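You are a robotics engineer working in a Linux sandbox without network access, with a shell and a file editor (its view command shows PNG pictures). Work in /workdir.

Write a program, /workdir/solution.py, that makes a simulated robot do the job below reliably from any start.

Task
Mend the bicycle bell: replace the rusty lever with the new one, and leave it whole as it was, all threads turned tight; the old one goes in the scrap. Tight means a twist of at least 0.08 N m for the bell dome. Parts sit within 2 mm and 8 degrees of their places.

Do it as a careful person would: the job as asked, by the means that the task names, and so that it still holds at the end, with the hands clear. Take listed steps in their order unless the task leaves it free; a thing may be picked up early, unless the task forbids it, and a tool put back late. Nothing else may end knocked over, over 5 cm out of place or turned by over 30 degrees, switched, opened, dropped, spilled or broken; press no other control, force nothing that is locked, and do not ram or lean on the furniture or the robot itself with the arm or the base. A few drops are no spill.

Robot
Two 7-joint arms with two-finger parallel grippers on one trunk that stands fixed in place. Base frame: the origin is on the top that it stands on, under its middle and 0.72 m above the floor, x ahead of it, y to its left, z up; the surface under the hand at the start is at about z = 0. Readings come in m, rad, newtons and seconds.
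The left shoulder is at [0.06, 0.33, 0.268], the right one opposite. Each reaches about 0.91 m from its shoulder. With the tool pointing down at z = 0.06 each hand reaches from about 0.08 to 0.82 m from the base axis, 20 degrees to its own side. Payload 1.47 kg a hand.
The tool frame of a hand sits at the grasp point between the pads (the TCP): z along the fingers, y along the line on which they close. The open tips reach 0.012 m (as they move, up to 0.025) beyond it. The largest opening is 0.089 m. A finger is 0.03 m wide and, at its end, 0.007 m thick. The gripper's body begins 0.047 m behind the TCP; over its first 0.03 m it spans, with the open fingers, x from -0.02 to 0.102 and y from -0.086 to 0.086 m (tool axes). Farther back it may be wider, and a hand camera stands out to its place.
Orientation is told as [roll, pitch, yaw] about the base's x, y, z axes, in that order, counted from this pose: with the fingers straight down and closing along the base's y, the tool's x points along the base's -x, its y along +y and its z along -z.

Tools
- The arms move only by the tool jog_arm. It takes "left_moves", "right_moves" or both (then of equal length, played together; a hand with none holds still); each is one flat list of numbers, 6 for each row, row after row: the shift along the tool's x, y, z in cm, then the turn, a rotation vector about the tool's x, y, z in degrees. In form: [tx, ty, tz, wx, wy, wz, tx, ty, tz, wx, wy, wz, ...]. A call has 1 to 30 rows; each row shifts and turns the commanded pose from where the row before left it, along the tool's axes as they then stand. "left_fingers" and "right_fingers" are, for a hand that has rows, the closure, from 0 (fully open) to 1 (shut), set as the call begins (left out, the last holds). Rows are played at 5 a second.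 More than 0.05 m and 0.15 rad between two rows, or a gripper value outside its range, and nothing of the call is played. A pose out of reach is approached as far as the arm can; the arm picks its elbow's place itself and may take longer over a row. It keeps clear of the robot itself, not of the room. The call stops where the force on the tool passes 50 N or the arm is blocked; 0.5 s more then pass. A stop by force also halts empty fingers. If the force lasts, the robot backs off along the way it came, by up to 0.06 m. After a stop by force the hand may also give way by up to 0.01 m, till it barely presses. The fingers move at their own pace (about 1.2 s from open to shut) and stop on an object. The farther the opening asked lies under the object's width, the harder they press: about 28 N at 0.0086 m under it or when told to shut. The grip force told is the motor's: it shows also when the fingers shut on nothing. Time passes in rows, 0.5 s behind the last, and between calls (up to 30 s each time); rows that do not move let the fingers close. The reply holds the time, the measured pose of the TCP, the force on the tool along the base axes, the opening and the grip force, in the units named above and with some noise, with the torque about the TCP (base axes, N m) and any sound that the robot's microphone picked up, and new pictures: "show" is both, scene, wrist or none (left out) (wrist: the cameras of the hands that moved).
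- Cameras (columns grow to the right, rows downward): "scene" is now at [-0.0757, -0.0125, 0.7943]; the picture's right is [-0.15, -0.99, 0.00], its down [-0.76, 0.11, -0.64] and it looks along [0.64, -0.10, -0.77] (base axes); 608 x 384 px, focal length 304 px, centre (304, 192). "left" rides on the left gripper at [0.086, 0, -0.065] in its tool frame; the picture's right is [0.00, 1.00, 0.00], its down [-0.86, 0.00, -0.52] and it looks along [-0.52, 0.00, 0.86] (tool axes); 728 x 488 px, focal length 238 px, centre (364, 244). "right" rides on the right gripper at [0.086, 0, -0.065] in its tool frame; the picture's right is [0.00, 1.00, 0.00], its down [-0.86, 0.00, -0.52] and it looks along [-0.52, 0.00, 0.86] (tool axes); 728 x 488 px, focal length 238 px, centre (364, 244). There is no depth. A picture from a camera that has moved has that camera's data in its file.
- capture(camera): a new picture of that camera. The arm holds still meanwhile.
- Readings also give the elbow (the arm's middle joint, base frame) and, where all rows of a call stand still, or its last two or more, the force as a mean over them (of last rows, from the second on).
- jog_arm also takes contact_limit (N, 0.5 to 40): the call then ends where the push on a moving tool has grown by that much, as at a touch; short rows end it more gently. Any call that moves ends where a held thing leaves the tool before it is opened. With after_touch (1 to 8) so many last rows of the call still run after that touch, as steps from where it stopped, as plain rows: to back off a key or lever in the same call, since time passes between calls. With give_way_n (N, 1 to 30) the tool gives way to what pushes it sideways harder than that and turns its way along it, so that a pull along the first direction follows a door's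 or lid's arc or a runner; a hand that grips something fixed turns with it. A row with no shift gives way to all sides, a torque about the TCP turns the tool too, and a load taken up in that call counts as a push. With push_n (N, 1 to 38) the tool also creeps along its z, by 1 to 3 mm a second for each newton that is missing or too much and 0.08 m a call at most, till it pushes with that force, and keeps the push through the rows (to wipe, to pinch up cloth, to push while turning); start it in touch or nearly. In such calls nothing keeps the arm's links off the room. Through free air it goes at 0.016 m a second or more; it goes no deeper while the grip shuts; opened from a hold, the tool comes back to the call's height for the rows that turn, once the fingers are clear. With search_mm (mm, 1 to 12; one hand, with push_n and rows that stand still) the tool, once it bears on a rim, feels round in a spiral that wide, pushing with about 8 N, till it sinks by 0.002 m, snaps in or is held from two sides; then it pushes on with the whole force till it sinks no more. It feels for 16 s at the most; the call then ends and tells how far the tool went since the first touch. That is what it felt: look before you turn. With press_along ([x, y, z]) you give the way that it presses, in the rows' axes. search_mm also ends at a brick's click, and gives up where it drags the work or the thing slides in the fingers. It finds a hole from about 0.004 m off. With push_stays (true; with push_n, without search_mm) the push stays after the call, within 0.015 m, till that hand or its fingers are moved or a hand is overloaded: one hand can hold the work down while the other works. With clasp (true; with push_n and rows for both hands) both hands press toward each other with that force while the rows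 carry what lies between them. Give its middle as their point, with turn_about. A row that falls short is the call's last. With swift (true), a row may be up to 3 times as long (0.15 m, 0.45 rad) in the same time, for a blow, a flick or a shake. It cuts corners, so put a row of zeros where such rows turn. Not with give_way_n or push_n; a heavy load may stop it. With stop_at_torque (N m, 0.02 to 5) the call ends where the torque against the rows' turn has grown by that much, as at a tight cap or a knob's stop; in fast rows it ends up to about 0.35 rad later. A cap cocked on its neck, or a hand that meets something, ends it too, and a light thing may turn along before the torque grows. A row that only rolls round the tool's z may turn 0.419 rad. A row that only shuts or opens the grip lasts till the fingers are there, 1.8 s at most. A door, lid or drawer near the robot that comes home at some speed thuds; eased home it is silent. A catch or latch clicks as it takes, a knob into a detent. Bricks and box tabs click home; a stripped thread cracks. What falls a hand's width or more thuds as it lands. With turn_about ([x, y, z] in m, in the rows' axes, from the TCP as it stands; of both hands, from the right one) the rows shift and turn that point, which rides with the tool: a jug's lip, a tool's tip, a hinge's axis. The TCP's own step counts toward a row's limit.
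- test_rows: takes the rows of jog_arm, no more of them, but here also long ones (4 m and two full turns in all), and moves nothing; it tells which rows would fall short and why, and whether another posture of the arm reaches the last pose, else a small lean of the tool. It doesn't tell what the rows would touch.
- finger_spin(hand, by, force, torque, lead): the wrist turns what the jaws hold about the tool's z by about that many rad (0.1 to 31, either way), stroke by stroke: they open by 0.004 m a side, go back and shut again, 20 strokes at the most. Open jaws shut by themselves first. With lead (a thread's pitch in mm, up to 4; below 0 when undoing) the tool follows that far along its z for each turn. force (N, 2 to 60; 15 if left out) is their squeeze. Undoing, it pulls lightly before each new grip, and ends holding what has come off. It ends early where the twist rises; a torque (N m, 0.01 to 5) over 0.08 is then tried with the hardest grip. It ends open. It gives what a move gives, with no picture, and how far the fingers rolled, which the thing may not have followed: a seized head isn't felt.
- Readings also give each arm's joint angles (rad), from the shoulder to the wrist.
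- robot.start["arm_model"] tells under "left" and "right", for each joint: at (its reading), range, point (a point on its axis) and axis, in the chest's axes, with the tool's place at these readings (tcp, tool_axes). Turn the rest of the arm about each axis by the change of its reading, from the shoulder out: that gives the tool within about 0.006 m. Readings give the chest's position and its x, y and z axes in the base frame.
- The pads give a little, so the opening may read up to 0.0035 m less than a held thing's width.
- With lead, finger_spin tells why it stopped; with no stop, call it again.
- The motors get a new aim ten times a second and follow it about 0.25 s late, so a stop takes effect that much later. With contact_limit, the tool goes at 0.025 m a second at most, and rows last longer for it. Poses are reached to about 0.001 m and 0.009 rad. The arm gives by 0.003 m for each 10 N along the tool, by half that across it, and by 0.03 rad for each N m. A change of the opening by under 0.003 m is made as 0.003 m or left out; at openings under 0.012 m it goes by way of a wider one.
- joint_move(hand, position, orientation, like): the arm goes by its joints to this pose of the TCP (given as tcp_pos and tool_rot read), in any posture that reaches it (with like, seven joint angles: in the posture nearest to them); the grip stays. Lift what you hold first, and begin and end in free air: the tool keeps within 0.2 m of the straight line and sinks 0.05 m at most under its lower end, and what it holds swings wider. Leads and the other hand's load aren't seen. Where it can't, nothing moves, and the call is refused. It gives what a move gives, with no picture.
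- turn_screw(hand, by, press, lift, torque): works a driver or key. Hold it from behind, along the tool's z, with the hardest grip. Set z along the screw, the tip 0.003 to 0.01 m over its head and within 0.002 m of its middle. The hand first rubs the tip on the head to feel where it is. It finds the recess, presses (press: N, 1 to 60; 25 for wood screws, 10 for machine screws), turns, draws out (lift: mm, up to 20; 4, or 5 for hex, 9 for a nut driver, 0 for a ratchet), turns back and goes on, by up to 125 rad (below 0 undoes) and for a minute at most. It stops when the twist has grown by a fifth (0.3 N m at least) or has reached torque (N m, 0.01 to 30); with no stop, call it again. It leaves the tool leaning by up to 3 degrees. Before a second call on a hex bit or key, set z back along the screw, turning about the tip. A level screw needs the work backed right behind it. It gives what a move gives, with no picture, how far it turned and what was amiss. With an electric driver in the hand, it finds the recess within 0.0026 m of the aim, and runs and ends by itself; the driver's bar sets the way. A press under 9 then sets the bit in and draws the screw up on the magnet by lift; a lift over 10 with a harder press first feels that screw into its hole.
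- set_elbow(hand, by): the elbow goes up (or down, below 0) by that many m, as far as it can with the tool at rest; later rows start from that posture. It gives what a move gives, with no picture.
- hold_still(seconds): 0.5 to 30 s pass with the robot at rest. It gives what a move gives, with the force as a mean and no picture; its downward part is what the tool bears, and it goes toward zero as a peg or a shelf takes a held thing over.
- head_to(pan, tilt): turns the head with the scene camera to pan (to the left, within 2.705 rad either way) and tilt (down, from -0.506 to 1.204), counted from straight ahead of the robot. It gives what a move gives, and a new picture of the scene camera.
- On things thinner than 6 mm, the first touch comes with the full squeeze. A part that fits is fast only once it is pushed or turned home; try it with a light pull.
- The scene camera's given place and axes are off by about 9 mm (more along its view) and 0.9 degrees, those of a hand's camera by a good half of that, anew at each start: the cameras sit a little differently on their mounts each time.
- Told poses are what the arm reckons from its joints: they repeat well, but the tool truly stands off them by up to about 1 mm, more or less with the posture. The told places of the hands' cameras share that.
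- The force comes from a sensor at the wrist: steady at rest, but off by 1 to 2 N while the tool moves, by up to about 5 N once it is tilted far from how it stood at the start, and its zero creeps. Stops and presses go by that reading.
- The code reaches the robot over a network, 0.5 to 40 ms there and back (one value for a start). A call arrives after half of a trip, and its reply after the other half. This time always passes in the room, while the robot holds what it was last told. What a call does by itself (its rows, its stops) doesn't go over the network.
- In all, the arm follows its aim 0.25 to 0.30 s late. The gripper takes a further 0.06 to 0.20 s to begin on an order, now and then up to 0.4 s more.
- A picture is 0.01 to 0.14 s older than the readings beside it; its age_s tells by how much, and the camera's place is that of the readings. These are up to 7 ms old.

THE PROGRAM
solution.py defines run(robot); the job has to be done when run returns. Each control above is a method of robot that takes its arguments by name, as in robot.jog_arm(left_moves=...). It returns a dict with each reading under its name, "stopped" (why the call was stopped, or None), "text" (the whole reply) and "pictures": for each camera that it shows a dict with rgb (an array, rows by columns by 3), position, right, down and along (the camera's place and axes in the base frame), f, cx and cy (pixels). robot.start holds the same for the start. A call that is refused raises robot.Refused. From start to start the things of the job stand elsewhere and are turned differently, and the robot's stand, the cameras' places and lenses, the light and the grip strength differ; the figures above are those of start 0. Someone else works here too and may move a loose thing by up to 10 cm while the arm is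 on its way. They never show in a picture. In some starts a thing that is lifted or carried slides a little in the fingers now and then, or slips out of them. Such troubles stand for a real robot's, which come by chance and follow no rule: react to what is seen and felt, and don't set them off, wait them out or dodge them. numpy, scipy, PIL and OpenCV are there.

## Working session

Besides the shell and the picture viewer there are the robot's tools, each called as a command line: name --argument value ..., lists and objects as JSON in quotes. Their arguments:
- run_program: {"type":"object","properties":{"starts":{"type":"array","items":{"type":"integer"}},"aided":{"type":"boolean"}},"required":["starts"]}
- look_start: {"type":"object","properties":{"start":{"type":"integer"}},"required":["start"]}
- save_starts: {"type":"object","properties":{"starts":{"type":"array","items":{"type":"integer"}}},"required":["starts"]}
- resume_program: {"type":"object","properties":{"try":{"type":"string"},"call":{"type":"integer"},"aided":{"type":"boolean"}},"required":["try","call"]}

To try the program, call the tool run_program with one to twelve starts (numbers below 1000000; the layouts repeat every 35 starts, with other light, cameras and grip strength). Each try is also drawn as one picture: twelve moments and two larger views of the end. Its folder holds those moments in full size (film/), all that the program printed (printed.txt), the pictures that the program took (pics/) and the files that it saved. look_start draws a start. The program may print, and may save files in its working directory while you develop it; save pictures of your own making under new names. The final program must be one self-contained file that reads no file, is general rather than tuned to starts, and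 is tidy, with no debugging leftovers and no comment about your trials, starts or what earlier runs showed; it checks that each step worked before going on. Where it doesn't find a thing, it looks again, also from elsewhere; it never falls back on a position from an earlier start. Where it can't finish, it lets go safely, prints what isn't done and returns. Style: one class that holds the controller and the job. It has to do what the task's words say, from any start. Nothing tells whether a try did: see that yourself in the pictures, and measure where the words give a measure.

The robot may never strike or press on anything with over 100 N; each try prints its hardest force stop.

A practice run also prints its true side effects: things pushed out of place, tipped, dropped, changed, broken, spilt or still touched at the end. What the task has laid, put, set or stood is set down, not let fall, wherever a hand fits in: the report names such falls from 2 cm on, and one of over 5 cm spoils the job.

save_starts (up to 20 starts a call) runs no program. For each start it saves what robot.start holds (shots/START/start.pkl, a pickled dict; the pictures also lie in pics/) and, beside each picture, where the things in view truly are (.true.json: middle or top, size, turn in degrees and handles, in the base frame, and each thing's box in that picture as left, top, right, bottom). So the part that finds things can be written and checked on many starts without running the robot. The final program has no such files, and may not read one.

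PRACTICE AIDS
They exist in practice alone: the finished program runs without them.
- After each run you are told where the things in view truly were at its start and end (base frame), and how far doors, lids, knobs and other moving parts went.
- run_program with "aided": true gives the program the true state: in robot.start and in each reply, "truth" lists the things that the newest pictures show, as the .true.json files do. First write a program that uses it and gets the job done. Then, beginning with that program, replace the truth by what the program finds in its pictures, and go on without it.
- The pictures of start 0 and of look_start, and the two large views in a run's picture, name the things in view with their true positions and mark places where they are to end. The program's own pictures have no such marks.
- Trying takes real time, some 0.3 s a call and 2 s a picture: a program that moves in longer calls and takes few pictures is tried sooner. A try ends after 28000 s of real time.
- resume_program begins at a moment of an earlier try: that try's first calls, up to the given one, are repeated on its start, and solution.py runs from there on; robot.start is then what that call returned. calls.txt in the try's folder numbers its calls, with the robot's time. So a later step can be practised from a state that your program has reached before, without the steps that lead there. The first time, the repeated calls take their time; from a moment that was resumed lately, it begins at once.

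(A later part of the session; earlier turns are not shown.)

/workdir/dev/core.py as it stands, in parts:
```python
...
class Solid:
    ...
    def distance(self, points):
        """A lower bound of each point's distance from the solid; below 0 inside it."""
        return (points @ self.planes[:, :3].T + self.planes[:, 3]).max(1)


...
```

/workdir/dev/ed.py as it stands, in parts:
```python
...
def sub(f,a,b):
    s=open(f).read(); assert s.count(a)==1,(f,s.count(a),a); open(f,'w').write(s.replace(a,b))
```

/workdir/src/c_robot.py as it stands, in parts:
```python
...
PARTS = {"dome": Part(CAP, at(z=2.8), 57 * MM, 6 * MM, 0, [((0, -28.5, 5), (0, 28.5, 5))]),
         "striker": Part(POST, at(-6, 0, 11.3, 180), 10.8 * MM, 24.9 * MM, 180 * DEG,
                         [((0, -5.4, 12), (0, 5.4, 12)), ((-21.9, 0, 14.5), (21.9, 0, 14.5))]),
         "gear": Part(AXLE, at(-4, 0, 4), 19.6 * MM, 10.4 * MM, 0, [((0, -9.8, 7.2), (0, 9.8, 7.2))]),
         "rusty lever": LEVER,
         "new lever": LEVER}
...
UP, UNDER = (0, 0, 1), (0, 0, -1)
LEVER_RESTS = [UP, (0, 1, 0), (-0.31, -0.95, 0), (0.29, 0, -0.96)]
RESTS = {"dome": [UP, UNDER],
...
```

```bash
cd /workdir; sed -n 1,420p src/d_job.py
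```

```text
# ---------------------------------------------------------------- the robot at work

class BellMender:
    """The controller and the job. A step that does not work raises RuntimeError."""

    def __init__(self, robot):
        self.robot = robot
        self.state = robot.start
        self.hand = self.main_hand = "right"
        chest = pose(self.state["chest position"], np.array(self.state["chest axes"]).T)
        self.model = self.state["arm_model"]
        self.shoulders = {hand: apply(chest, self.model[hand]["point"][1]) for hand in HANDS}
        self.mounts = {}                            # the pose of each hand's camera in its tool
        self.places = {}                            # the poses of the things that lie about or sit in the bell
        self.lost = {}                              # the last poses of the things that have to be looked for
        self.seats = {}                             # where the parts belong
        self.seated = set()                         # the parts that are on their pins
        self.load = self.held = self.grip = None    # the part in the hand, its pose in the tool, and the grip
        self.misses = []                            # tool poses at which a grip failed
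        self.bare = np.zeros(CELLS.shape[:2], bool)
        self.table_edges = np.zeros((1, 3))
        self.level = 0.0

    # ------------------------------------------------------------ readings

    def tool(self):
        rotation = Rotation.from_euler("xyz", self.state[f"{self.hand}_tool_rot"]).as_matrix()
        return pose(self.state[f"{self.hand}_tcp_pos"], rotation) @ DOWN

    def width(self):
        return self.state[f"{self.hand}_grip_width"]

    def torque(self):
        return self.state[f"{self.hand}_ft_torque"][2]

    def polar(self, tool):
        return to_polar(self.shoulders[self.hand], tool)

    def look(self):
        """A new picture of the working hand's camera."""
        picture, tool = self.robot.capture(camera=self.hand)["pictures"][self.hand], self.tool()
        fingers = [solid("black", corners) for corners in [*finger_corners(self.width(), slack=1.0), PALM]]
        mount = self.mounts.setdefault(self.hand, inverse(tool) @ camera_of(picture))
        return view_of(picture, tool, mount, [(fingers, tool)])

    def bodies(self, without=None):
        return [(SHAPES[name], place) for name, place in self.places.items() if name != without]

    def carried(self):
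        return SHAPES[self.load], self.tool() @ self.held

    def holds(self, grip):
        return grip.least < self.width() < grip.width + 3 * MM

    def note(self, reply):
        """Takes over the readings after a move, and notices if the load is gone."""
        self.state = reply
        if self.load and ("left the tool" in (reply["stopped"] or "") or self.width() < self.grip.shut + 2 * MM):
            name, self.load = self.load, None
            self.lost[name] = self.tool() @ self.held
            raise RuntimeError(f"the {name} slipped out of the fingers")

    # ------------------------------------------------------------ moving

    def rows(self, poses):
        """The steps that lead from where the tool is through the poses."""
        return [difference(a, b) for a, b in zip([self.tool(), *poses], poses)]

    def moves(self, rows):
        return {f"{self.hand}_moves": (np.array(rows) * np.repeat([100, 1 / DEG], 3)).ravel().tolist()}

    def jog(self, rows, opening=None, **options):
        """Plays rows of steps. Tells whether the robot stopped on the way."""
        if opening is not None:
            options[f"{self.hand}_fingers"] = float(np.clip(1 - opening / WIDEST, 0, 1))
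        for first in range(0, len(rows), 30):
            self.note(self.robot.jog_arm(**self.moves(rows[first:first + 30]), **options))
            if self.state["stopped"]:
                return True
        return False

    def stay(self, rows=1, **options):
        return self.jog(np.zeros((rows, 6)), **options)

    def slide(self, target, step=0.02, **options):
        return self.jog(self.rows(line(self.tool(), target, step)), **options)

    def rise(self, height, step=0.02, **options):
        return self.slide(shift(z=height) @ self.tool(), step, **options)

    def spin(self, angle, step=22.5 * DEG, **options):
        """Sets the fingers, then turns the upright tool about its axis, anticlockwise seen from above."""
        count = int(np.ceil(abs(angle) / step - 0.05))
        return self.jog([np.zeros(6)] + [np.eye(6)[5] * -angle / max(count, 1)] * count, **options)

    def touch_down(self, target, early, late):
        """Goes straight down to a pose, the last of the way by feel. Tells how far over it the tool met something."""
        if not self.slide(shift(z=early) @ target, 5 * MM, contact_limit=4):
            self.slide(shift(z=-late) @ target, 1 * MM, contact_limit=2)
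        return self.tool()[2, 3] - target[2, 3]

    def follow(self, path, opening):
        """Travels along a path. The elbow swings out as the hand turns, so it is raised again on the way."""
        for leg in np.array_split(path, len(path) // 16 + 1):
            if self.jog(self.rows(leg), opening) or np.linalg.norm(self.tool()[:3, 3] - leg[-1][:3, 3]) > 0.01:
                raise RuntimeError("the hand did not get to where it was sent")
            arm = arm_points(self.shoulders[self.hand], self.tool())
            if arm is not None and arm[7, 2] - self.state[f"{self.hand}_elbow"][2] > 0.015:
                self.note(self.robot.set_elbow(hand=self.hand, by=0.3))

    def over_table(self, points):
        return (points[..., :2] @ self.table_edges[:, :2].T + self.table_edges[:, 2] <= 0).all()

    def clear(self, poses, opening, near=False, without=None):
        """Whether the arm reaches all the poses while it, the hand and its load keep off the table and the things.

        With near, they may come close. A leaning hand has to stay over the table, as it is not known what is beside that.
        """
        shoulder, hand = self.shoulders[self.hand], hand_points(opening)
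        arms = [arm_points(shoulder, tool) for tool in poses]
        if any(arm is None for arm in arms) or any(wrist_stretched(shoulder, tool) for tool in poses):
            return False
        if self.load:
            hand = np.concatenate([hand, apply(self.held, corners_of(SHAPES[self.load]))])
        points, arms = np.concatenate([apply(tool, hand) for tool in poses]), np.concatenate(arms)
        if points[:, 2].min() < self.level or arms[:, 2].min() < self.level + 0.05:
            return False
        if any(tilt_of(tool @ DOWN) > 20 * DEG for tool in poses):
            if not all(self.over_table(body[body[:, 2] < 0.2]) for body in (points, arms)):
                return False
        for name, place in self.places.items():
            solids, room = SHAPES[name] + GUARD * (name == "stand" and not near), 2 * MM if near else ROOM.get(name, 4 * MM)
            if name != without and (gap(points, solids, place, room) < room or gap(arms, solids, place, 0.07) < 0.07):
                return False
        return True

    def route(self, target, opening, onward):
        """A free way to a pose (to some height, round the shoulder, and on to it) that the arm can go on from."""
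        start, end = self.polar(self.tool()), self.polar(target)
        low, high = sorted((start[2], end[2]))
        heights = [high, *np.arange(high + 0.03, HIGH + 0.05, 0.04), *np.arange(low, high, 0.05)[::-1]]
        for bow, height in product((0.0, 0.1), heights):
            across = [from_polar(self.shoulders[self.hand], *place) for place in sweep(start, end, height, bow)]
            away, onto = line(self.tool(), across[0], 0.03), across[1:] + line(across[-1], target, 0.03)
            if self.clear(onto if height >= start[2] else away + onto, opening):
                path = away + onto
                probe = path[::len(path) // 24 + 1] + [target, *onward]
                verdict = self.robot.test_rows(**self.moves(self.rows(probe)))["text"]
                return path if "every row is in reach" in verdict else None
        return None

    def go(self, target, opening=None, goal=None, without=None):
        """Travels to a pose, if there is a way there and from there straight on to the goal. Tells whether it went.

        The thing named by without does not count as in the way to the goal.
        """
        width = self.width() if opening is None else opening
        onward = [] if goal is None else line(target, shift(z=2.5 * MM) @ goal, 0.01)
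        if not (15 * DEG < self.polar(target)[3] < 345 * DEG and self.clear([target], width)
                and (not onward or self.clear(onward, width, True, without))):
            return False
        path = self.route(target, width, onward[-1:])
        if path:
            self.follow(path, opening)
        return bool(path)

    def swing(self, radius, azimuth, twist, height=HIGH + 0.03):
        """Goes by the joints, high over everything, to a posture with the elbow up."""
        self.rise(max(HIGH + 0.03 - self.tool()[2, 3], 0), 0.03)
        target = from_polar(self.shoulders[self.hand], radius, azimuth, height, twist)
        sign = np.sign(self.model[self.hand]["axis"][0][2])
        self.note(self.robot.joint_move(
            hand=self.hand, position=target[:3, 3].tolist(), orientation=[0.0, 0.0, float(wrap(azimuth + twist))],
            like=[float(sign * azimuth), -0.4, 0.0, 1.9, 0.0, 1.5, float(sign * (np.pi - twist))]))

    def stand_aside(self, hand):
        self.hand = hand
        self.swing(0.26, np.sign(self.shoulders[hand][1]) * 65 * DEG, np.pi, 0.45)

    def use(self, hand):
        """Takes the other arm out of the way and brings this one over the bell."""
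        self.stand_aside(HANDS[hand == "left"])
        self.hand = hand
        radius, azimuth = self.polar(self.places["stand"])[:2]
        self.swing(np.clip(radius, 0.25, 0.52), azimuth, 45 * DEG)

    # ------------------------------------------------------------ finding the bell

    def look_round(self, place, height):
        """Pictures from over a place, with the hand turned all ways; from high up, also from both sides of it."""
        radius, azimuth = self.polar(place)[:2]
        radius, views = np.clip(radius, 0.22, 0.78 if height < 0.12 else 0.67 if height < HIGH else 0.52), []
        for twist in np.array([45, 135, 225, 315])[::1 if self.polar(self.tool())[3] < np.pi else -1] * DEG:
            aside = 0.06 / radius * np.sign(np.pi - twist) * (height >= HIGH)
            lean = outward(np.interp(radius, [0.67, 0.78], [0, 27]) * DEG, twist)
            target = from_polar(self.shoulders[self.hand], radius, azimuth + aside, self.level + height, twist, *lean)
            if self.go(target, WIDEST) or (height < HIGH and self.go(shift(z=0.06) @ target, WIDEST)):
                views.append(self.look())
        return views

    def look_with_head(self):
        """Pictures of the whole table, with both arms out of the way."""
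        for hand in HANDS:
            self.stand_aside(hand)
        return [view_of(self.robot.head_to(pan=pan, tilt=0.95)["pictures"]["scene"]) for pan in (0.0, -0.8, 0.8)]

    def spot_bell(self, views):
        """The score and the pose of what looks most like the bell on its stand."""
        poses = stances(SHAPES["bell"], UP, self.level, 10)
        found = [pair for view in views for pair in sightings(view, SHAPES["bell"], poses, [], np.zeros(2), 1.0)]
        return max(found, key=lambda pair: pair[0], default=(0.0, None))

    def find_bell(self):
        """Finds the bell and brings the nearer hand over it. Returns that hand's pictures of all around."""
        score, place = self.spot_bell(view_of(picture) for picture in self.robot.start["pictures"].values())
        for _ in range(3):
            if score < 0.3:
                score, place = self.spot_bell(self.look_with_head())
            if place is None:
                continue
            self.places["stand"] = place
            self.main_hand = min(HANDS, key=lambda hand: distance(pose(self.shoulders[hand]), place))
            self.use(self.main_hand)
            views = self.look_round(place, HIGH)
            score, place = self.spot_bell(views)
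            if score < 0.45:
                score = 0.0
            elif distance(place, self.places["stand"]) < 0.06:
                self.places["stand"] = place
                return views
        raise RuntimeError("the bell was not found")

    def calibrate(self, views, spread, guesses=None):
        """Fits the stand's pose and the mount of the hand's camera to pictures of the bell from several sides."""
        shape = SHAPES["bell" if "dome" in self.seated else "stand"]
        others = [(SHAPES[name], self.places[name]) for name in self.seated - {"dome"}]
        if guesses:
            guesses = [fit([view], shape, guess, (10, 10, 5, 1, 1, 6), others, (10, 6, 3, 2))[0]
                       for view, guess in zip(views, guesses)]
        place, share, mount = fit(views, shape, self.places["stand"], spread, others, (10, 6, 3, 2, 2),
                                  mount=self.mounts.get(self.hand), guesses=guesses)
        if share < 0.6:
            raise RuntimeError("the stand does not look as it should")
        self.mounts[self.hand] = mount
        return place

    def set_stand(self, place):
        self.places["stand"], self.level = place, place[2, 3]
        self.seats = {name: place @ part.seat for name, part in PARTS.items()}
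        self.places.update({name: self.seats[name] for name in self.seated})

    def feel_dome(self):
        """How much higher than expected the dome's top is, by a touch of the shut fingers."""
        top = self.seats["dome"] @ shift(z=DOME_TOP - CAP[2, 3] + tip_reach(0))
        for spin in spins("dome"):
            target = top @ spin @ DOWN
            if self.go(shift(z=0.02) @ target, 0.0):
                self.stay(2)
                height = self.touch_down(target, 6 * MM, 6 * MM)
                touched = self.state["stopped"]
                self.rise(0.02)
                if touched and abs(height) < 6 * MM:
                    return height
                break
        raise RuntimeError("the dome was not felt where it was seen")

    def survey(self, *names):
        """Measures the bell, and finds the free table, the leaflet and the named things."""
        self.places, self.lost, self.seated, self.level = {}, {}, set(PARTS) - {"new lever"}, 0.0
        views = self.find_bell()
        self.set_stand(self.places["stand"])
        guesses = [self.spot_bell([view]) for view in views]
        guesses = [place if score > 0.4 else self.places["stand"] for score, place in guesses]
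        self.set_stand(self.calibrate(views, (10, 10, 1, 0, 0, 6), guesses))
        cells = np.dstack([CELLS, np.full(CELLS.shape[:2], self.level)])
        bare = np.any([shows(view, "table", cells) for view in views], 0)
        self.bare, self.table_edges = table_top(bare, [shoulder[:2] for shoulder in self.shoulders.values()])
        leaflet = find_leaflet(views, bare, self.places["stand"])
        if leaflet is not None:
            self.places["leaflet"] = leaflet
        views += self.look_round(self.places["stand"], 0.145)
        self.set_stand(self.calibrate(views, (3, 3, 1, 0, 0, 2)))
        self.set_stand(shift(z=self.feel_dome()) @ self.places["stand"])
        self.set_stand(self.calibrate(views, (3, 3, 0, 0, 0, 2)))
        for name in names:
            self.locate(name, views)

    # ------------------------------------------------------------ finding loose things

    def clues(self, name, views, rests, step):
        """What looks like a thing lying on the table: (score, pose, picture), the likeliest first."""
        solids, others, near = SHAPES[name], self.bodies(name), self.places["stand"][:2, 3]
        found = [(score, place, view) for view, up in product(views, rests)
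                 for score, place in sightings(view, solids, stances(solids, up, self.level, step), others, near, 0.7)
                 if self.over_table(place[:3, 3])]
        return sorted(found, key=lambda clue: -clue[0])

    def locate(self, name, views):
        """Notes where the pictures show a thing standing upright; if they do not, it counts as lost."""
        fits = [fit([view], SHAPES[name], place, (6, 6, 0, 0, 0, 10), self.bodies(name))
                for score, place, view in self.clues(name, views, [UP], 10)[:3] if score > 0.3]
        place, share, _ = max(fits, key=lambda result: result[1], default=(None, 0.0, None))
        if share > 0.5:
            self.places[name] = place
        else:
            self.lost[name] = self.places["stand"]

    def lose(self, name):
        """Notes that a thing has to be looked for."""
        if name in self.places:
            self.lost[name] = self.places.pop(name)
        self.seated.discard(name)

    def confirm(self, name):
        """Checks by a picture that a thing is where it is thought to be, and measures it there. If not, it is lost."""
        last = self.places[name]
        flat_disc = name in PARTS and not PARTS[name].period and abs(last[2, 2]) > 0.97
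        spread = (*((0.4, 0.4, 1.5) if name in self.seated else (6, 6, 0)), 0, 0, 0 if flat_disc else 10)
        view, others = self.look(), self.bodies(name) + ([self.carried()] if self.load else [])
        place, share, _ = max((fit([view], SHAPES[name], last, spread, others, reaches, pose(last[:3, 3]))
                               for reaches in ((5, 3, 2, 2), (12, 8, 5, 3, 2))), key=lambda result: result[1])
        moved = np.linalg.norm(place[:3, 3] - last[:3, 3])
        if not (share > 0.3 and moved < 2 * MM or share > 0.6 and name not in self.seated):
            self.lose(name)
            return False
        self.places[name] = pose(last[:3, 3], place[:3, :3]) if name in self.seated else place
        return True

    def inspect(self, name, near):
        """Looks closely at a place from all sides. If a lost thing lies there, notes how, and tells so."""
        ledges = [("tray", 0.08, TRAY_FLOOR), ("stand", 0.09, 5.8 * MM), ("stand", 0.05, POST[2, 3])]
        heights = [0.0] + [height for thing, radius, height in ledges
                           if thing in self.places and distance(self.places[thing], near) < radius]
        views, seat = self.look_round(near, heights[-1] + 0.08), self.seats.get(name)
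        guesses = [seat] if seat is not None and distance(seat, near) < 0.06 else []
        score, place = recognise(views, SHAPES[name], RESTS[name], self.level + np.array(heights), self.bodies(),
                                 near[:2, 3], guesses)
        if place is None:
            return False
        on_pin = bool(guesses) and distance(place, seat) < 2.5 * MM and tilt_of(place) < 8 * DEG
        on_pin = on_pin and -2 * MM < place[2, 3] - seat[2, 3] < PARTS[name].pin
        if score < (0.4 if on_pin else 0.6 if len(views) > 1 else 0.8):
            return False
        if on_pin:
            raised = place[2, 3] - seat[2, 3]
            place = shift(z=raised * (raised > 2 * MM)) @ seat @ turn(z=difference(seat, place)[5])
            self.seated.add(name)
        elif name == "gear":
            place = gear_way_round(views, place)
        last = self.lost.pop(name)
        self.places[name] = turned_like(name, place, seat if on_pin else last) if name in PARTS else place
        return True

    def suspects(self, name):
        """Places at which a lost thing may lie, as seen from over its last place and then from all round the bell."""
        stand, last = self.places["stand"], self.lost[name]
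        if last[2, 3] < self.level + 0.04:
            yield last
        elif distance(last, stand) < 0.03:
            yield stand
        stations = [(stand, HIGH)] + [(stand @ at(yaw=yaw) @ shift(0.2), HIGH) for yaw in (270, 180, 90, 0)]
        for place, height in [(last, 0.19), *stations]:
            for score, guess, _ in self.clues(name, self.look_round(place, height), RESTS[name], 30)[:12]:
                if score > 0.45:
                    yield middle_of(SHAPES[name], guess)
            yield from (last, stand)

    def search(self, name):
        tried = []
        for place in self.suspects(name):
            if all(distance(place, other) > 0.03 for other in tried):
                if self.inspect(name, place):
                    return
                tried.append(place)
        raise RuntimeError(f"the {name} was not found")

    def find_lost(self):
        for name in list(self.lost):
            self.search(name)

    def stands(self, name):
        """Whether a part is known to stand upright on the table."""
        place = self.places.get(name)
        return place is not None and tilt_of(place) < 8 * DEG and place[2, 3] < self.level + 3 * MM

    def in_tray(self, name):
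        middle = inverse(self.places["tray"]) @ middle_of(SHAPES[name], self.places[name])
        return np.abs(middle[:2, 3]).max() < 50 * MM and middle[2, 3] < 24 * MM

    # ------------------------------------------------------------ what the hand holds

    def has_slid(self, view):
        """Whether a picture shows the load turned or shifted between the fingers. If so, notes how it sits now."""
        solids, last = self.carried()
        pinch = self.tool() @ shift(z=tip_reach(self.grip.width) - 4 * MM)
        fits = [fit([view], solids, pinch @ turn(y=pitch * DEG) @ inverse(pinch) @ last, (1, 1, 1, 1, 8, 1),
                    self.bodies(), axes=pinch) for pitch in (0, -7, 7)]
        place, share, _ = max(fits, key=lambda result: result[1])
        change = difference(pinch, place @ inverse(last) @ pinch)
        limit = (9 if self.load == "gear" else 3.5) * DEG
        if share < 0.45 or (abs(change[4]) < limit and abs(change[2]) < 2 * MM):
            return False
        self.held = inverse(self.tool()) @ place
        return True

    def measure_load(self, view):
        """Finds exactly how the load sits in the fingers."""
        if self.has_slid(view):
            raise RuntimeError(f"the {self.load} has slid in the fingers")
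        solids, last = self.carried()
        spread = (3, 1, 0.3, 0.5, 4 if self.load == "striker" else 1, 1)
        fits = [fit([view], solids, last @ at(x), spread, self.bodies()) for x in (0, -3, 3)]
        place, share, _ = max(fits, key=lambda result: result[1])
        if share > 0.4:
            self.held = inverse(self.tool()) @ place

    def measure_seat(self, name, view):
        """The seat of a part as this very picture shows it."""
```

```bash
cd /workdir; sed -n 421,820p src/d_job.py
```

```text
        others = [(RACK, self.places["stand"]), *self.bodies("stand"), self.carried()]
        place, share, _ = fit([view], BASE, self.places["stand"], (0.3, 0.3, 0, 0, 0, 0.1), others, (3, 2, 2))
        return place @ PARTS[name].seat if share > 0.5 else self.seats[name]

    # ------------------------------------------------------------ taking

    def good_grips(self, name):
        """The grips with which the main hand can work at a part's seat."""
        shoulder, spare = self.shoulders[self.main_hand], 20 * DEG + STROKE * (name == "dome")
        targets = [(grip, self.seats[name] @ grip.tool) for grip in fitting_grips(name)]
        grips = [grip for grip, target in targets if arm_points(shoulder, target) is not None
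                 and spare < to_polar(shoulder, target)[3] < 2 * np.pi - spare]
        if not grips:
            raise RuntimeError(f"the seat of the {name} is out of reach")
        return grips

    def has_missed(self, target):
        ways = [difference(target, miss) for miss in self.misses]
        return any(np.linalg.norm(way[:3]) < 3 * MM and np.linalg.norm(way[3:]) < 10 * DEG for way in ways)

    def close_on(self, name, grip):
        """Moves in over a part and grips it."""
        target = self.places[name] @ grip.tool
        self.slide(target @ shift(z=-0.03), opening=grip.opening)
        if not self.slide(target, 5 * MM, contact_limit=4) or difference(self.tool(), target)[2] < 1.5 * MM:
            self.stay(opening=grip.shut)
            if self.holds(grip):
                return
        self.misses.append(target)
        raise RuntimeError(f"the fingers did not get hold of the {name}")

    def take_up(self, name, grip):
        """Notes the gripped part as the load, centred between the fingers."""
        self.load, self.grip = name, grip
        self.held = inverse(self.tool()) @ self.places.pop(name)
        self.held[1, 3] = inverse(grip.tool)[1, 3]
        self.seated.discard(name)

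    def pick(self, name, grips, turns=(np.eye(4),)):
        """Picks a loose part up with the first grip that gets at it, turned by one of the turns. Tells if one does."""
        for spin, grip in product(turns, grips):
            target = self.places[name] @ spin @ grip.tool
            if not self.has_missed(target) and self.go(target @ BACK, grip.opening, target, name):
                self.places[name] = self.places[name] @ spin
                if not self.confirm(name):
                    raise RuntimeError(f"the {name} is not where it was")
                self.close_on(name, grip)
                self.take_up(name, grip)
                self.slide(self.tool() @ BACK)
                return True
        return False

    def reach_seat(self, name):
        """Brings the open fingers over a part in the bell and measures how that is turned. Returns the grip."""
        for grip in sorted(self.good_grips(name), key=lambda grip: self.has_missed(self.places[name] @ grip.tool)):
            if self.go(shift(z=HOVER) @ self.places[name] @ grip.tool, grip.opening):
                if not self.confirm(name):
                    raise RuntimeError(f"the {name} is not seen in the bell")
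                return grip
        raise RuntimeError(f"the hand does not get at the {name}")

    def lift_out(self, name):
        grip = self.reach_seat(name)
        self.close_on(name, grip)
        if name == "dome":
            self.unscrew(grip)
        self.take_up(name, grip)
        if self.rise(LIFT, 5 * MM, contact_limit=10):
            raise RuntimeError(f"the {name} does not come off")

    def fetch(self, name):
        """Moves a part that lies awkwardly to a handy spot, and as far upright as one grip allows."""
        grips = list(loose_grips(name, self.places[name]))
        if not self.pick(name, grips):
            self.use(HANDS[self.main_hand == "left"])
            self.calibrate(self.look_round(self.places["stand"], HIGH), (0.5, 0.5, 0.5, 0, 0, 0))
            if not self.pick(name, grips):
                raise RuntimeError(f"neither hand gets at the {name}")
        self.lay_down()
        if self.hand != self.main_hand:
            self.use(self.main_hand)

    def take(self, name):
        """Gets a part into the main hand, with a grip that fits it into the bell."""
        for _ in range(8):
            self.find_lost()
            if name in self.seated:
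                self.lift_out(name)
                return
            if tilt_of(self.places[name]) < 8 * DEG and self.pick(name, self.good_grips(name), spins(name)):
                return
            self.fetch(name)
        raise RuntimeError(f"the {name} cannot be stood upright")

    # ------------------------------------------------------------ putting down

    def let_go(self, place):
        """Opens the fingers, notes where the load stays, and draws the hand back."""
        name, self.load = self.load, None
        self.places[name] = place
        self.stay(opening=self.grip.opening)
        self.rise(0.01, 5 * MM)
        self.rise(HOVER - 0.01)

    def leave_on(self, level):
        """Lets go of the load where it touches a level, and looks whether it stands there."""
        name, place = self.load, self.tool() @ self.held
        if tilt_of(place) < 30 * DEG:
            self.let_go(shift(*place[:2, 3], level) @ turn(z=yaw_of(place)))
            self.confirm(name)
        else:
            self.let_go(place)
            self.lose(name)

    def resting(self, spot, twist, *lean):
        """The tool pose with this twist and lean that rests the load on a spot."""
        tool, solids = from_polar(self.shoulders[self.hand], *self.polar(spot)[:2], 0, twist, *lean), SHAPES[self.load]
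        lowest = min(bottom_of(solids, tool @ self.held), apply(tool, hand_points(self.grip.width))[:, 2].min())
        return pose(spot[:3, 3] - [*middle_of(solids, tool @ self.held)[:2, 3], lowest]) @ tool

    def twists(self, across=False):
        """Twists of the hand, all round or only those at which it pitches across the arm's plane; the nearest first."""
        now = self.polar(self.tool())[3]
        twists = [90 * DEG, 270 * DEG] if across else (now + np.arange(8) * 45 * DEG) % (2 * np.pi)
        return sorted(twists, key=lambda twist: abs(twist - now))

    def free_spots(self):
        """Places on the bare table with room around them, the handiest first."""
        room = cv2.distanceTransform(self.bare.astype(np.uint8), cv2.DIST_L2, 5) * CELL
        spots = CELLS[::2, ::2][room[::2, ::2] > 0.06]
        for name, place in self.places.items():
            spots = spots[np.linalg.norm(spots - place[:2, 3], axis=1) > (0.14 if name == "tray" else 0.085)]
        cost = np.linalg.norm(spots - self.places["stand"][:2, 3], axis=1)
        for hand in {self.hand, self.main_hand}:
            radius = np.linalg.norm(spots - self.shoulders[hand][:2], axis=1)
            cost += 3 * np.abs(radius - np.clip(radius, 0.28, 0.62))
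        return [shift(*spot, self.level) for spot in spots[np.argsort(cost)]]

    def reach_spot(self):
        """Brings the load over a free spot, as upright as may be and handy for the next grip. Returns spot and pose.

        The hand leans far only across the arm's plane, where the wrist has the most room.
        """
        best, good = setting_pitch(self.load, self.held, self.grip.width)[0], self.good_grips(self.load)[0].tool
        for pitch, spot in product((best, 0.8 * best, 0.5 * best, 0.0), self.free_spots()[:240:3]):
            across = abs(pitch) > 20 * DEG or tilt_of(DOWN @ turn(y=pitch) @ self.held) > 20 * DEG
            for twist in self.twists(across):
                target = self.resting(spot, twist, 0, pitch)
                handy = 40 * DEG < to_polar(self.shoulders[self.main_hand], target @ self.held @ good)[3] < 320 * DEG
                if (handy or across) and self.go(shift(z=LIFT) @ target, goal=target):
                    return spot, target
        raise RuntimeError(f"there is no free spot for the {self.load}")

    def tip_over(self):
        """Presses the rim of the leaning dome on the table and draws it along, which turns it between the fingers."""
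        start, back = self.tool(), self.carried()[1][:3, 2] * [-1, -1, 0]
        step = pose(back / np.linalg.norm(back) * 0.01)
        for _ in range(6):
            onward = step @ self.tool()
            if onward[2, 3] > start[2, 3] - 5 * MM and self.clear([shift(z=7 * MM) @ onward], self.width()):
                self.slide(onward, 1 * MM, push_n=9, press_along=(-start[2, :3]).tolist())

    def lay_down(self):
        """Sets the load down on the table."""
        for attempt in range(8):
            spot, target = self.reach_spot()
            view = self.look()
            if attempt < 4 and self.has_slid(view):
                continue
            if attempt > 3 or not is_littered(view, spot, [self.carried()]):
                if self.touch_down(target, 5 * MM, 6 * MM) < 5 * MM or attempt > 3:
                    if self.load == "dome" and 35 * DEG < tilt_of(self.carried()[1]) < 85 * DEG:
                        self.tip_over()
                    self.leave_on(self.level)
                    return
                self.rise(LIFT)
            self.bare[np.linalg.norm(CELLS - spot[:2, 3], axis=-1) < 0.02] = False
        raise RuntimeError(f"the {self.load} was not set down")

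    # ------------------------------------------------------------ the thread

    def wind_back(self, grip, angle):
        """Lets go of the dome and turns the hand to the start of a stroke."""
        start = self.seats["dome"] @ turn(z=angle) @ grip.tool
        self.spin(wrap(yaw_of(start) - yaw_of(self.tool())), opening=grip.opening)
        if np.linalg.norm(difference(self.tool(), start)[:3]) > 0.7 * MM:
            self.slide(start)

    def stroke(self, grip, angle, step=22.5 * DEG, **options):
        """Grips the dome and turns it. Tells whether the robot stopped on the way."""
        stopped = self.spin(angle, step, opening=grip.shut, **options)
        if not self.holds(grip):
            raise RuntimeError("the fingers do not hold the dome")
        return stopped

    def unscrew(self, grip):
        """Turns the dome stroke by stroke till a light pull lifts it."""
        for count in range(40):
            self.wind_back(grip, -STROKE)
            self.stroke(grip, 2 * STROKE)
            if not self.rise(4 * MM, 1.1 * MM, contact_limit=2.5):
                self.places["dome"] = self.tool() @ inverse(grip.tool) @ turn(z=(2 * count + 1) * STROKE)
                return
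        raise RuntimeError("the dome does not come off")

    def screw_on(self, grip):
        """Turns the dome down its thread till it is tight."""
        for count in range(30):
            self.wind_back(grip, STROKE)
            press = {} if count else {"push_n": 3}
            if self.stroke(grip, -2 * STROKE, 7.5 * DEG, stop_at_torque=0.06, **press) and self.tighten(grip):
                return
        raise RuntimeError("the dome does not get tight")

    def tighten(self, grip):
        """Turns the dome on in small steps till the torque is well over what is asked. Tells whether it got there."""
        self.wind_back(grip, STROKE)
        rest = [self.torque()]
        for _ in range(2):
            self.stay()
            rest.append(self.torque())
        torques = [0.0]
        for _ in range(25):
            self.stroke(grip, -2 * DEG, 2 * DEG)
            torques.append(self.torque() - np.mean(rest))
            if np.mean(torques[-2:]) > TIGHT:
                return True
        return False

    # ------------------------------------------------------------ the steps of the job

    def set_aside(self, name):
        """Takes a part out of the bell and stands it on the table."""
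        if not self.stands(name):
            self.take(name)
            self.lay_down()
        if not self.stands(name):
            raise RuntimeError(f"the {name} does not stand where it was put")

    def reach_tray(self):
        """Brings the load over the tray, with the hand leaning out if that is far. Returns the pose that rests it there."""
        spot = self.places["tray"] @ shift(z=TRAY_FLOOR)
        pitch = setting_pitch(self.load, self.held, self.grip.width)[0]
        for lean, extra, twist in product((0, 15, 25, 35, 45), (pitch, 0.0), self.twists()):
            target = self.resting(spot, twist, *outward(lean * DEG, twist) + [0, extra])
            if self.go(shift(z=HOVER) @ target, goal=target):
                return target
        raise RuntimeError("the hand does not reach the tray")

    def scrap(self, name):
        """Sets a part down in the tray."""
        if name in self.seated or not self.pick(name, loose_grips(name, self.places[name])):
            if self.in_tray(name):
                return
            self.take(name)
        target, before = self.reach_tray(), self.places["tray"]
        if not self.confirm("tray"):
            raise RuntimeError("the tray is not where it was")
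        if self.touch_down(pose(self.places["tray"][:3, 3] - before[:3, 3]) @ target, 6 * MM, 6 * MM) > 12 * MM:
            raise RuntimeError(f"the {name} met something over the tray")
        self.rise(1.5 * MM)
        self.leave_on(self.level + TRAY_FLOOR)
        self.find_lost()
        if not self.in_tray(name):
            raise RuntimeError(f"the {name} is not in the tray")

    def slip_on(self, name, seat):
        """Lowers the load over its pin till it sits."""
        target = seat @ inverse(self.held)
        down = (inverse(target)[:3, :3] @ [0, 0, -1]).tolist()
        self.slide(shift(z=PARTS[name].pin + 5 * MM) @ target, 5 * MM)
        self.slide(shift(z=-1 * MM) @ target, 1 * MM, contact_limit=1.5)
        for feel, slack in ((False, 1.3 * MM), (False, 2.5 * MM), (True, 1.3 * MM), (False, 2.5 * MM)):
            height = self.tool()[2, 3] - target[2, 3]
            if feel and height > PARTS[name].pin - 3 * MM:
                self.stay(5, push_n=5, search_mm=3, press_along=down)
            else:
                self.stay(min(8 + int(max(height, 0) / 1.3 / MM), 30), push_n=4, give_way_n=1, press_along=down)
            if self.tool()[2, 3] - target[2, 3] < (4 * MM if name == "dome" else slack):
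                if distance(self.tool() @ self.held, seat) < 4 * MM:
                    return
                break
        raise RuntimeError(f"the {name} does not go onto its pin")

    def bring_in(self, name):
        """Takes a part and lowers it into its seat, where it stays in the fingers."""
        self.take(name)
        self.measure_load(self.look())
        if not self.go(shift(z=LIFT) @ self.seats[name] @ inverse(self.held)):
            raise RuntimeError(f"the hand does not get the {name} to the bell")
        view = self.look()
        self.measure_load(view)
        self.slip_on(name, self.measure_seat(name, view))

    def leave_in_seat(self, name):
        self.seated.add(name)
        self.let_go(self.seats[name])
        if not self.confirm(name):
            raise RuntimeError(f"the {name} is not seen in its seat")

    def install(self, name):
        """Puts a part on its pin, unless it is all the way down on that already."""
        if name not in self.seated or self.places[name][2, 3] > self.seats[name][2, 3] + MM:
            self.bring_in(name)
            self.leave_in_seat(name)

    def straighten(self, name):
        """Checks how a part in the bell is turned, and turns it to its place if it is off."""
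        self.install(name)
        for _ in range(3):
            grip = self.reach_seat(name)
            if abs(difference(self.seats[name], self.places[name])[5]) < 3 * DEG:
                return
            self.close_on(name, grip)
            self.take_up(name, grip)
            self.jog(self.rows(line(self.tool(), self.seats[name] @ inverse(self.held), 1 * MM, 0.03)))
            self.leave_in_seat(name)
        raise RuntimeError(f"the {name} does not stay straight")

    def screw_down(self, name):
        """Puts the dome on, turns it tight, and feels that it sits as low as it did at first."""
        self.bring_in(name)
        self.load, self.places[name] = None, self.seats[name]
        self.seated.add(name)
        self.screw_on(self.grip)
        self.stay(opening=self.grip.opening)
        self.rise(HOVER)
        if self.feel_dome() > 1.3 * MM:
            raise RuntimeError("the dome sits too high")

    # ------------------------------------------------------------ the job, and its mishaps

    def withdraw(self):
        """Draws the hand up out of what it was doing. Tells whether it was held back."""
        if not self.load:
            self.stay(opening=min(self.width() + PLAY, WIDEST))
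        height = np.clip(self.level + 0.16 - self.tool()[2, 3], 0, LIFT if self.load else HOVER)
        return self.rise(height, 5 * MM, contact_limit=10)

    def recover(self, name):
        """Empties the hand after a mishap with a part, and stops trusting in where that is."""
        if not self.load:
            self.lose(name)
        if self.withdraw() and self.load:
            self.let_go(self.tool() @ self.held)
            self.lose(name)
        if self.load:
            self.lay_down()
        if "stand" in self.places:
            self.use(self.main_hand)

    def persist(self, step, *names):
        """Does a step, after each mishap anew. Tells whether it worked in the end."""
        for attempt in range(ATTEMPTS):
            try:
                if attempt:
                    self.recover(names[0])
                if step != self.survey:
                    self.find_lost()
                step(*names)
                return True
            except (RuntimeError, ValueError, self.robot.Refused) as mishap:
                print(f"Mishap: {mishap}.")
        return False

    def give_up(self):
        """Sets down what the hand holds, right where it is, and takes the hand away."""
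        try:
            if self.load:
                self.touch_down(shift(z=self.level - bottom_of(*self.carried())) @ self.tool(), 6 * MM, 6 * MM)
                self.let_go(self.tool() @ self.held)
            self.withdraw()
        except (RuntimeError, self.robot.Refused) as mishap:
            print(f"Mishap: {mishap}.")

    def mend(self):
        steps = [("find the bell, the {} and the {}", self.survey, "tray", "new lever"),
                 *(("take the {} off", self.set_aside, name) for name in ("dome", "striker", "gear")),
                 ("put the {} in the scrap", self.scrap, "rusty lever"),
                 *(("fit the {}", self.install, name) for name in ("new lever", "gear", "striker")),
                 ("set the {} straight", self.straighten, "striker"),
                 ("screw the {} on tight", self.screw_down, "dome"),
                 ("set the {} straight", self.straighten, "new lever")]
        for index, (_, step, *names) in enumerate(steps):
            if not self.persist(step, *names):
                self.give_up()
                print("Not done:", "; ".join(text.format(*names) for text, _, *names in steps[index:]))
                return
        self.rise(0.1)
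        print("The bell is mended and the rusty lever is in the scrap.")


def run(robot):
    BellMender(robot).mend()
```

```bash
cd /workdir; cat dev/ed.py; cat dev/debug.py; cat dev/x_right.py; cat dev/x_slip.py; cat dev/hl.sh dev/lg.sh; ls runs | tail -12
```

```text
A,V,R,J='/workdir/src/a_geometry.py','/workdir/src/b_vision.py','/workdir/src/c_robot.py','/workdir/src/d_job.py'
def sub(f,a,b):
    s=open(f).read(); assert s.count(a)==1,(f,s.count(a),a); open(f,'w').write(s.replace(a,b))


# ======== dev only
import pickle, time, traceback, functools
LOG = open('log.txt', 'w', buffering=1)
G = SimpleNamespace(truth={}, n=0, calls=0, depth=0, me=None, t=0, quiet=False)
CAP_CALLS = 1100
def log(*a): print('%4d %6.1f' % (G.calls, G.t), ' ' * G.depth, *a, file=LOG)
def P(m):
    if m is None: return 'None'
    r = Rotation.from_matrix(m[:3, :3]); tilt = np.degrees(np.arccos(np.clip(abs(m[2, 2]), -1, 1)))
    return '(%.1f %.1f %.1f y%.1f t%.1f)' % (*(m[:3, 3] * 1000), np.degrees(yaw_of(m if m[2, 2] > 0 else m @ DOWN)), tilt)
def N(v): return '[' + ' '.join('%.1f' % x for x in np.array(v) * np.repeat([1000, 1 / DEG], 3)) + ']'
TN = {'dome': 'bell dome', 'gear': 'double gear', 'tray': 'scrap', 'stand': 'bell dome'}
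def TR(name):
    t = G.truth.get(TN.get(name, name))
    return '' if t is None else 'TRUE %s y%s t%s' % (t.get('centre'), t['yaw'], t.get('tilt'))
def ELB(o, h):
    a = arm_points(G.me.shoulders[h], pose(o[h + '_tcp_pos'], Rotation.from_euler('xyz', o[h + '_tool_rot']).as_matrix()) @ DOWN)
    return -1 if a is None else 1000 * np.linalg.norm(a[7] - o[h + '_elbow'])
class Spy:
    def __init__(s, r): s.r = r; s.start = r.start; s.Refused = r.Refused; s.note(r.start)
    def note(s, o):
        for t in (o.get('truth') or []) if not isinstance(o.get('truth'), dict) else o['truth'].get('things', []): s.one(t)
    def one(s, t):
        n = t['name']
        if n == 'leaflet' and t['yaw'] == 180 or 'centre' not in t: return
        o = G.truth.get(n); G.truth[n] = t; m = G.me
        if o and m and n != TN.get(m.load, m.load):
            d = np.linalg.norm(np.subtract(o['centre'], t['centre'])); a = abs(wrap(o['yaw'] - t['yaw'], 360))
            if (d > .0025 or a > 2.5 or abs(o['tilt'] - t['tilt']) > 3) and not (n == 'bell dome' and d < .004): log('  MOVED', n, o['centre'], o['yaw'], o['tilt'], '->', t['centre'], t['yaw'], t['tilt'])
    def __getattr__(s, k):
        def f(**a):
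            G.calls += 1
            if G.calls > CAP_CALLS: raise KeyError('too many calls')
            try: o = getattr(s.r, k)(**a)
            except s.r.Refused as e: log('REFUSED', k, e); raise
            s.note(o); G.t = o.get('time', G.t); h = G.me.hand
            if k == 'test_rows':
                if 'every row is in reach' not in o['text']: log('  ~', o['text'][:200].replace('\n', ' '))
            elif k not in ('capture', 'head_to'):
                extra = [x.replace('the force on the tool', 'F') for x in o['text'].split('\n') if not x.startswith(('left', 'right', 'time', 'chest', 'head'))]
                n = len(a.get(h + '_moves', [])) // 6
                log('  .', h[0], k[:5], n, {x: (round(y, 2) if isinstance(y, float) else y) for x, y in a.items() if not x.endswith('moves') and x not in ('press_along', 'like', 'position', 'orientation', 'hand')} or '',
                    P(pose(o[h + '_tcp_pos'], Rotation.from_euler('xyz', o[h + '_tool_rot']).as_matrix())), 'F', np.round(o[h + '_ft_force'], 1), 'Tz', o[h + '_ft_torque'][2], 'w%.1f' % (o[h + '_grip_width'] * 1000), 'el %.0f' % ELB(o, h), (' '.join(extra))[:230], TR(G.me.load) if G.me.load else '')
            return o
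        return f
_fit = fit
NOM = pose((.086, 0, -.065), Rotation.from_matrix(np.array([[0, 1, 0], [-.857, 0, -.515], [-.515, 0, .857]]).T).as_matrix())
def fit(views, solids, place, spread, *a, **k):
    o = _fit(views, solids, place, spread, *a, **k); mount = k.get('mount')
    if len(views) == 1 and any(solids is SHAPES[n] for n in ('bell', 'stand')) or G.quiet: return o
    name = [n for n, s in SHAPES.items() if s is solids] or ['base']
    log('  fit', name[0], 'v%d' % getattr(views[-1], 'n', -1), 'share %.2f' % o[1], P(o[0]), 'moved', N(difference(place, o[0])), '' if mount is None else 'mount ' + N(difference(NOM, o[2])), TR(name[0]))
    return o
_recognise = recognise
def recognise(views, solids, *a, **k):
    G.quiet = True
    try: o = _recognise(views, solids, *a, **k)
    finally: G.quiet = False
    log('  recognise', [v.n for v in views], '%.2f' % o[0], P(o[1])); return o
_clues = BellMender.clues
def clues(self, name, *a):
    o = _clues(self, name, *a); u = []
    for c in o:
        if all(distance(c[1], x[1]) > .04 for x in u): u.append(c)
    log('  clues', name, *['%.2f%s' % (c[0], P(c[1])) for c in u[:3]], TR(name)); return o
BellMender.clues = clues
_litter = is_littered
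def is_littered(*a):
    o = _litter(*a)
    if o: log('  LITTERED')
    return o
_look = BellMender.look
def look(self):
    v = _look(self); v.n = G.n; G.n += 1
    cv2.imwrite('v%03d.jpg' % v.n, v.rgb[..., ::-1].astype("uint8"), [cv2.IMWRITE_JPEG_QUALITY, 97, cv2.IMWRITE_JPEG_SAMPLING_FACTOR, cv2.IMWRITE_JPEG_SAMPLING_FACTOR_444])
    pickle.dump(dict(carrier=v.carrier, mount=self.mounts[self.hand], elbow=self.state[self.hand + '_elbow'], camera=v.camera, focal=v.focal, centre=v.centre, tool=self.tool(), width=self.width(), places=dict(self.places), load=self.load, held=self.held, truth=dict(G.truth), level=self.level, hand=self.hand, seated=set(self.seated)), open('v%03d.pkl' % v.n, 'wb'))
    pickle.dump({k: x for k, x in self.__dict__.items() if k not in ('robot', 'state', 'grip')} | {'grip': self.grip and tuple(self.grip), 'state': {k: x for k, x in self.state.items() if k not in ('pictures', 'truth')}}, open('m%04d.pkl' % G.calls, 'wb'))
    log('  look v%d' % v.n); return v
BellMender.look = look
def traced(name):
    f = getattr(BellMender, name)
    @functools.wraps(f)
    def g(self, *a, **k):
        log(name.upper(), *[x for x in a if isinstance(x, (str, float, int))]); G.depth += 1
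        try:
            h0 = self.held
            o = f(self, *a, **k)
            if name == 'has_slid' and o: log('slid by', N(difference(h0, self.held)), TR(self.load))
            if name == 'inspect' and o: log('is at', P(self.places[a[0]]), 'tilt %.0f' % (tilt_of(self.places[a[0]]) / DEG), 'mid', P(middle_of(SHAPES[a[0]], self.places[a[0]])), a[0] in self.seated, TR(a[0]))
            if isinstance(o, (bool, float, np.bool_, np.floating)): log('->', name, o)
            if name == 'survey':
                for n, p in self.places.items(): log('place', n, P(p), TR(n))
            if name == 'slip_on': log('seat error', N(difference(a[1], self.tool() @ self.held)))
            if name == 'measure_load': log('held vs grip', N(difference(inverse(self.grip.tool), self.held)))
            return o
        except RuntimeError as e: log('RAISE', name, e); raise
        finally: G.depth -= 1
    setattr(BellMender, name, g)
for _n in 'survey find_bell use feel_dome locate search inspect confirm has_slid measure_load close_on let_go pick lay_down tip_over reach_spot reach_tray fetch take reach_seat unscrew screw_on tighten slip_on install straighten set_aside scrap screw_down recover give_up look_with_head'.split():
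    if hasattr(BellMender, _n): traced(_n)
_init = BellMender.__init__
def init(self, robot): G.me = self; _init(self, robot)
BellMender.__init__ = init
_run = run
def run(robot):
    t0 = time.time()
    try: _run(Spy(robot))
    except Exception as e: log('CRASH', traceback.format_exc()); print('CRASH', repr(e))
    log('END real %.0f s cpu %.0f' % (time.time() - t0, time.process_time()))

def restored(robot, run, call):
    r = Spy(robot); d = pickle.load(open('/workdir/runs/%s/m%04d.pkl' % (run, call), 'rb'))
    m = BellMender.__new__(BellMender); G.me = m; m.__dict__.update(d); m.robot = r; m.grip = d['grip'] and Grip(*d['grip']); G.calls = call
    return m

def run(robot):
    m = BellMender(Spy(robot)); rng = np.random.default_rng(int(robot.start['pictures']['scene']['rgb'].astype('int64').sum()) + SEED)
    try:
        m.persist(m.survey, 'tray', 'new lever')
        for n in ('dome', 'striker', 'gear'): m.persist(m.set_aside, n)
        for name in rng.permutation(NAMES):
            name = str(name); m.persist(m.take, name)
            for k in range(3):
                if not m.load: break
                for _ in range(20):
                    a = rng.uniform(0, 360); T = m.places['stand'] @ at(yaw=a) @ at(rng.uniform(20, 70), 0, 100)
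                    if m.go(m.resting(T, m.polar(m.tool())[3], 0, 0)): break
                log('INJECT', name, P(m.tool() @ m.held)); m.load = None; m.lost[name] = m.tool() @ m.held
                m.jog([[.003 * rng.normal(), .003 * rng.normal(), 0, 0, 0, 0]] * 3, opening=m.grip.opening + .005); m.stay(3)
                c = G.calls; t = TR(name); ok = m.persist(m.take, name); print(c, name, t[5:], ok, G.calls - c)
            if m.load: m.lay_down()
            elif name in m.lost: m.lost.pop(name)
    except Exception as e: log('CRASH', traceback.format_exc()); print('CRASH', repr(e))
SEED, NAMES, CAP_CALLS, ATTEMPTS = 1, ['striker', 'gear', 'new lever', 'dome'], 1500, 4

# ---- dev: make the hand lose its load at some random moments
F = SimpleNamespace(rng=None, plan={}, count={})
_follow = BellMender.follow
def follow(self, path, opening):
    if F.rng is None:
        F.rng = np.random.default_rng(int(self.robot.start['pictures']['scene']['rgb'].astype('int64').sum()) + SEED)
        carries = [('dome', 0), ('striker', 0), ('gear', 0), ('rusty lever', 0), ('new lever', 0), ('gear', 1), ('striker', 1), ('dome', 1)]
        F.plan = {carries[i] for i in F.rng.choice(8, DROPS, replace=False)}; log('PLAN', F.plan)
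    key = (self.load, int(self.load != 'new lever' and 'new lever' in self.seated))
    if self.load and key in F.plan:
        F.plan.discard(key); k = int(F.rng.integers(1, len(path))) if len(path) > 1 else 1
        _follow(self, path[:k], opening)
        name, self.load = self.load, None
        log('INJECT', name, P(self.tool() @ self.held)); print('INJECT', name)
        self.jog(self.rows(path[k:k + 2] or [self.tool()]), opening=self.grip.opening + .005)
        self.stay(2); self.load = name
        self.stay(opening=self.grip.shut)
    _follow(self, path, opening)
BellMender.follow = follow
SEED, DROPS = 1, 3
#!/bin/sh
# hl.sh RUNDIR FROM TO [WIDTH] : high-level log (search / righting)
awk -v a=$2 -v b=$3 '$1>=a && $1<=b' /workdir/runs/$1/log.txt | grep -E "INJECT|RAISE|clues|recognise|is at|FETCH|slid by|LITTER|MOVED|CRASH|END|grip is|set with" | grep -v "MOVED leaflet.*-135\|RAISE \(take\|set_aside\|install\|scrap\|screw_down\|lay_down\|pick\|fetch\) " | sed -E "s/  */ /g; s/^ ?([0-9]+) [0-9.]+/\1/; s/\.[0-9]\b//g; s/, /,/g" | cut -c1-${4:-150}
#!/bin/sh
# lg.sh RUNDIR FROM TO [WIDTH] : condensed log
awk -v a=$2 -v b=$3 '$1>=a && $1<=b' /workdir/runs/$1/log.txt | grep -v 'MOVED leaflet.*-135' | sed -E "s/right joints allow[^]]*\]//; s/  */ /g; s/(right|left)_fingers/f/; s/contact_limit/cl/; s/stop_at_torque/sat/; s/ jog_a//; s/'//g; s/stopped in row/STOP/; s/\((right|left) hand\)//; s/: F changed by as much.*got//; s/ el -?[0-9]+ / /; s/\[ /[/; s/ \]/]/" | cut -c1-${4:-170}
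027_start6
027_start7
028_start7
029_start7
030_start7
031_start7
033_start10
033_start3
033_start6
033_start7
034_start4
034_start5
```

```bash
cd /workdir; python3 - <<'E'
exec(open('/workdir/dev/ed.py').read())
sub(J,"""        guesses = [seat] if seat is not None and distance(seat, near) < 0.06 else []
""","""        vacant = name in PARTS and all(PARTS[other] is not PARTS[name] for other in self.seated)
        guesses = [seat] if vacant and distance(seat, near) < 0.06 else []
""")
sub(R,"LEVER_RESTS = [UP, (0, 1, 0), (-0.31, -0.95, 0), (0.29, 0, -0.96)]","LEVER_RESTS = [UP, (0, 1, 0), (-0.31, -0.95, 0), (0.29, 0, -0.96), (0, -0.56, -0.83)]")
E
tail -3 runs/034_start5/log.txt | cut -c1-200; grep -n "INJECT" runs/034_start5/log.txt | cut -c1-120; grep -n "RAISE" runs/034_start5/log.txt | grep -v "RAISE \(take\|pick\|fetch\)" | cut -c1-140
```

```text
                            ^^^^^^^^^^^^^^^^^^^^^^^^^^^^^^^^
KeyError: 'too many calls'

323: 207  302.7  INJECT new lever (562.3 -24.8 100.1 y53.5 t0.6)
372: 250  361.7  INJECT new lever (583.4 0.2 102.8 y163.6 t5.7)
457: 309  440.7  INJECT new lever (490.9 -96.0 99.4 y-94.7 t0.5)
643: 449  626.5  INJECT dome (561.1 -30.0 100.0 y-107.7 t0.3)
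797: 562  782.9  INJECT dome (514.7 -60.0 99.4 y-97.7 t0.1)
899: 640  887.5  INJECT dome (506.3 -43.8 99.9 y-70.0 t0.4)
1337:1135 1432.2  INJECT gear (575.5 -70.3 98.8 y168.7 t0.3)
1462:1232 1572.5  INJECT gear (508.5 -64.3 98.7 y-79.9 t0.3)
1618:1335 1710.6  INJECT gear (518.9 -80.9 100.7 y-80.1 t5.8)
156: 108  165.8     RAISE reach_spot the striker slipped out of the fingers
157: 108  165.8    RAISE lay_down the striker slipped out of the fingers
158: 108  165.8   RAISE set_aside the striker slipped out of the fingers
512: 354  504.9      RAISE reach_spot the new lever slipped out of the fingers
513: 354  504.9     RAISE lay_down the new lever slipped out of the fingers
1001: 758 1017.2   RAISE search the dome was not found
1108: 881 1154.7   RAISE search the dome was not found
1214:1003 1285.8   RAISE search the dome was not found
1320:1125 1417.4   RAISE search the dome was not found
1755:1431 1807.3      RAISE reach_spot the gear slipped out of the fingers
1756:1431 1807.3     RAISE lay_down the gear slipped out of the fingers
```

```bash
cd /workdir; cat runs/034_start5/printed.txt | cut -c1-150 | tail -22; echo; cat runs/034_start4/printed.txt | cut -c1-150 | tail -25; sh dev/hl.sh 034_start5 640 800 170
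```

```text
Mishap: the striker slipped out of the fingers.
209 new lever [0.516, -0.019, 0.007] y-83.0 t0 True 39
252 new lever [0.607, -0.018, 0.011] y15.0 t8 True 55
Mishap: the new lever slipped out of the fingers.
311 new lever [0.468, -0.3, 0.011] y173.0 t90 True 117
451 dome [0.604, 0.01, 0.017] y48.0 t156 True 109
564 dome [0.402, 0.058, 0.019] y109.0 t156 True 74
Mishap: the dome was not found.
Mishap: the dome was not found.
Mishap: the dome was not found.
Mishap: the dome was not found.
642 dome [0.668, 0.162, 0.016] y-149.0 t179 False 483
1137 gear [0.698, 0.032, 0.006] y-179.0 t180 True 93
1234 gear [0.508, -0.064, 0.105] y-77.0 t0 True 98
Mishap: the gear slipped out of the fingers.
1337 gear [0.378, -0.22, 0.007] y-83.0 t42 True 139
Mishap: the striker is not where it was.
CRASH KeyError('too many calls')

146 dome [0.394, -0.304, 0.017] y-26.0 t153 True 127
278 dome [0.353, -0.46, 0.017] y19.0 t156 True 95
378 dome [0.185, -0.269, 0.013] y-27.0 t179 True 84
Mishap: neither hand gets at the gear.
Mishap: neither hand gets at the gear.
CRASH KeyError('too many calls')
640 INJECT dome (506 -43 99 y-70 t0)
641 MOVED bell dome [0.506,-0.043,0.113] 21 0 -> [0.656,0.34,0.027] 141 107
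642 MOVED bell dome [0.656,0.34,0.027] 141 107 -> [0.668,0.162,0.016] -149 179
657 clues dome TRUE [0.668,0.162,0.016] y-149 t180
672 recognise [121,122,123,124] 0.16 (550 -71 68 y-107 t8)
687 recognise [125,126,127,128] 0.22 (549 -71 67 y-110 t4)
701 clues dome TRUE [0.668,0.162,0.016] y-149 t180
715 clues dome TRUE [0.668,0.162,0.016] y-149 t180
730 clues dome TRUE [0.668,0.162,0.016] y-149 t180
744 clues dome TRUE [0.668,0.162,0.016] y-149 t180
758 clues dome TRUE [0.668,0.162,0.016] y-149 t180
758 RAISE search the dome was not found
779 clues dome TRUE [0.668,0.162,0.016] y-149 t180
794 recognise [153,154,155,156] 0.18 (550 -70 68 y-109 t5)
```

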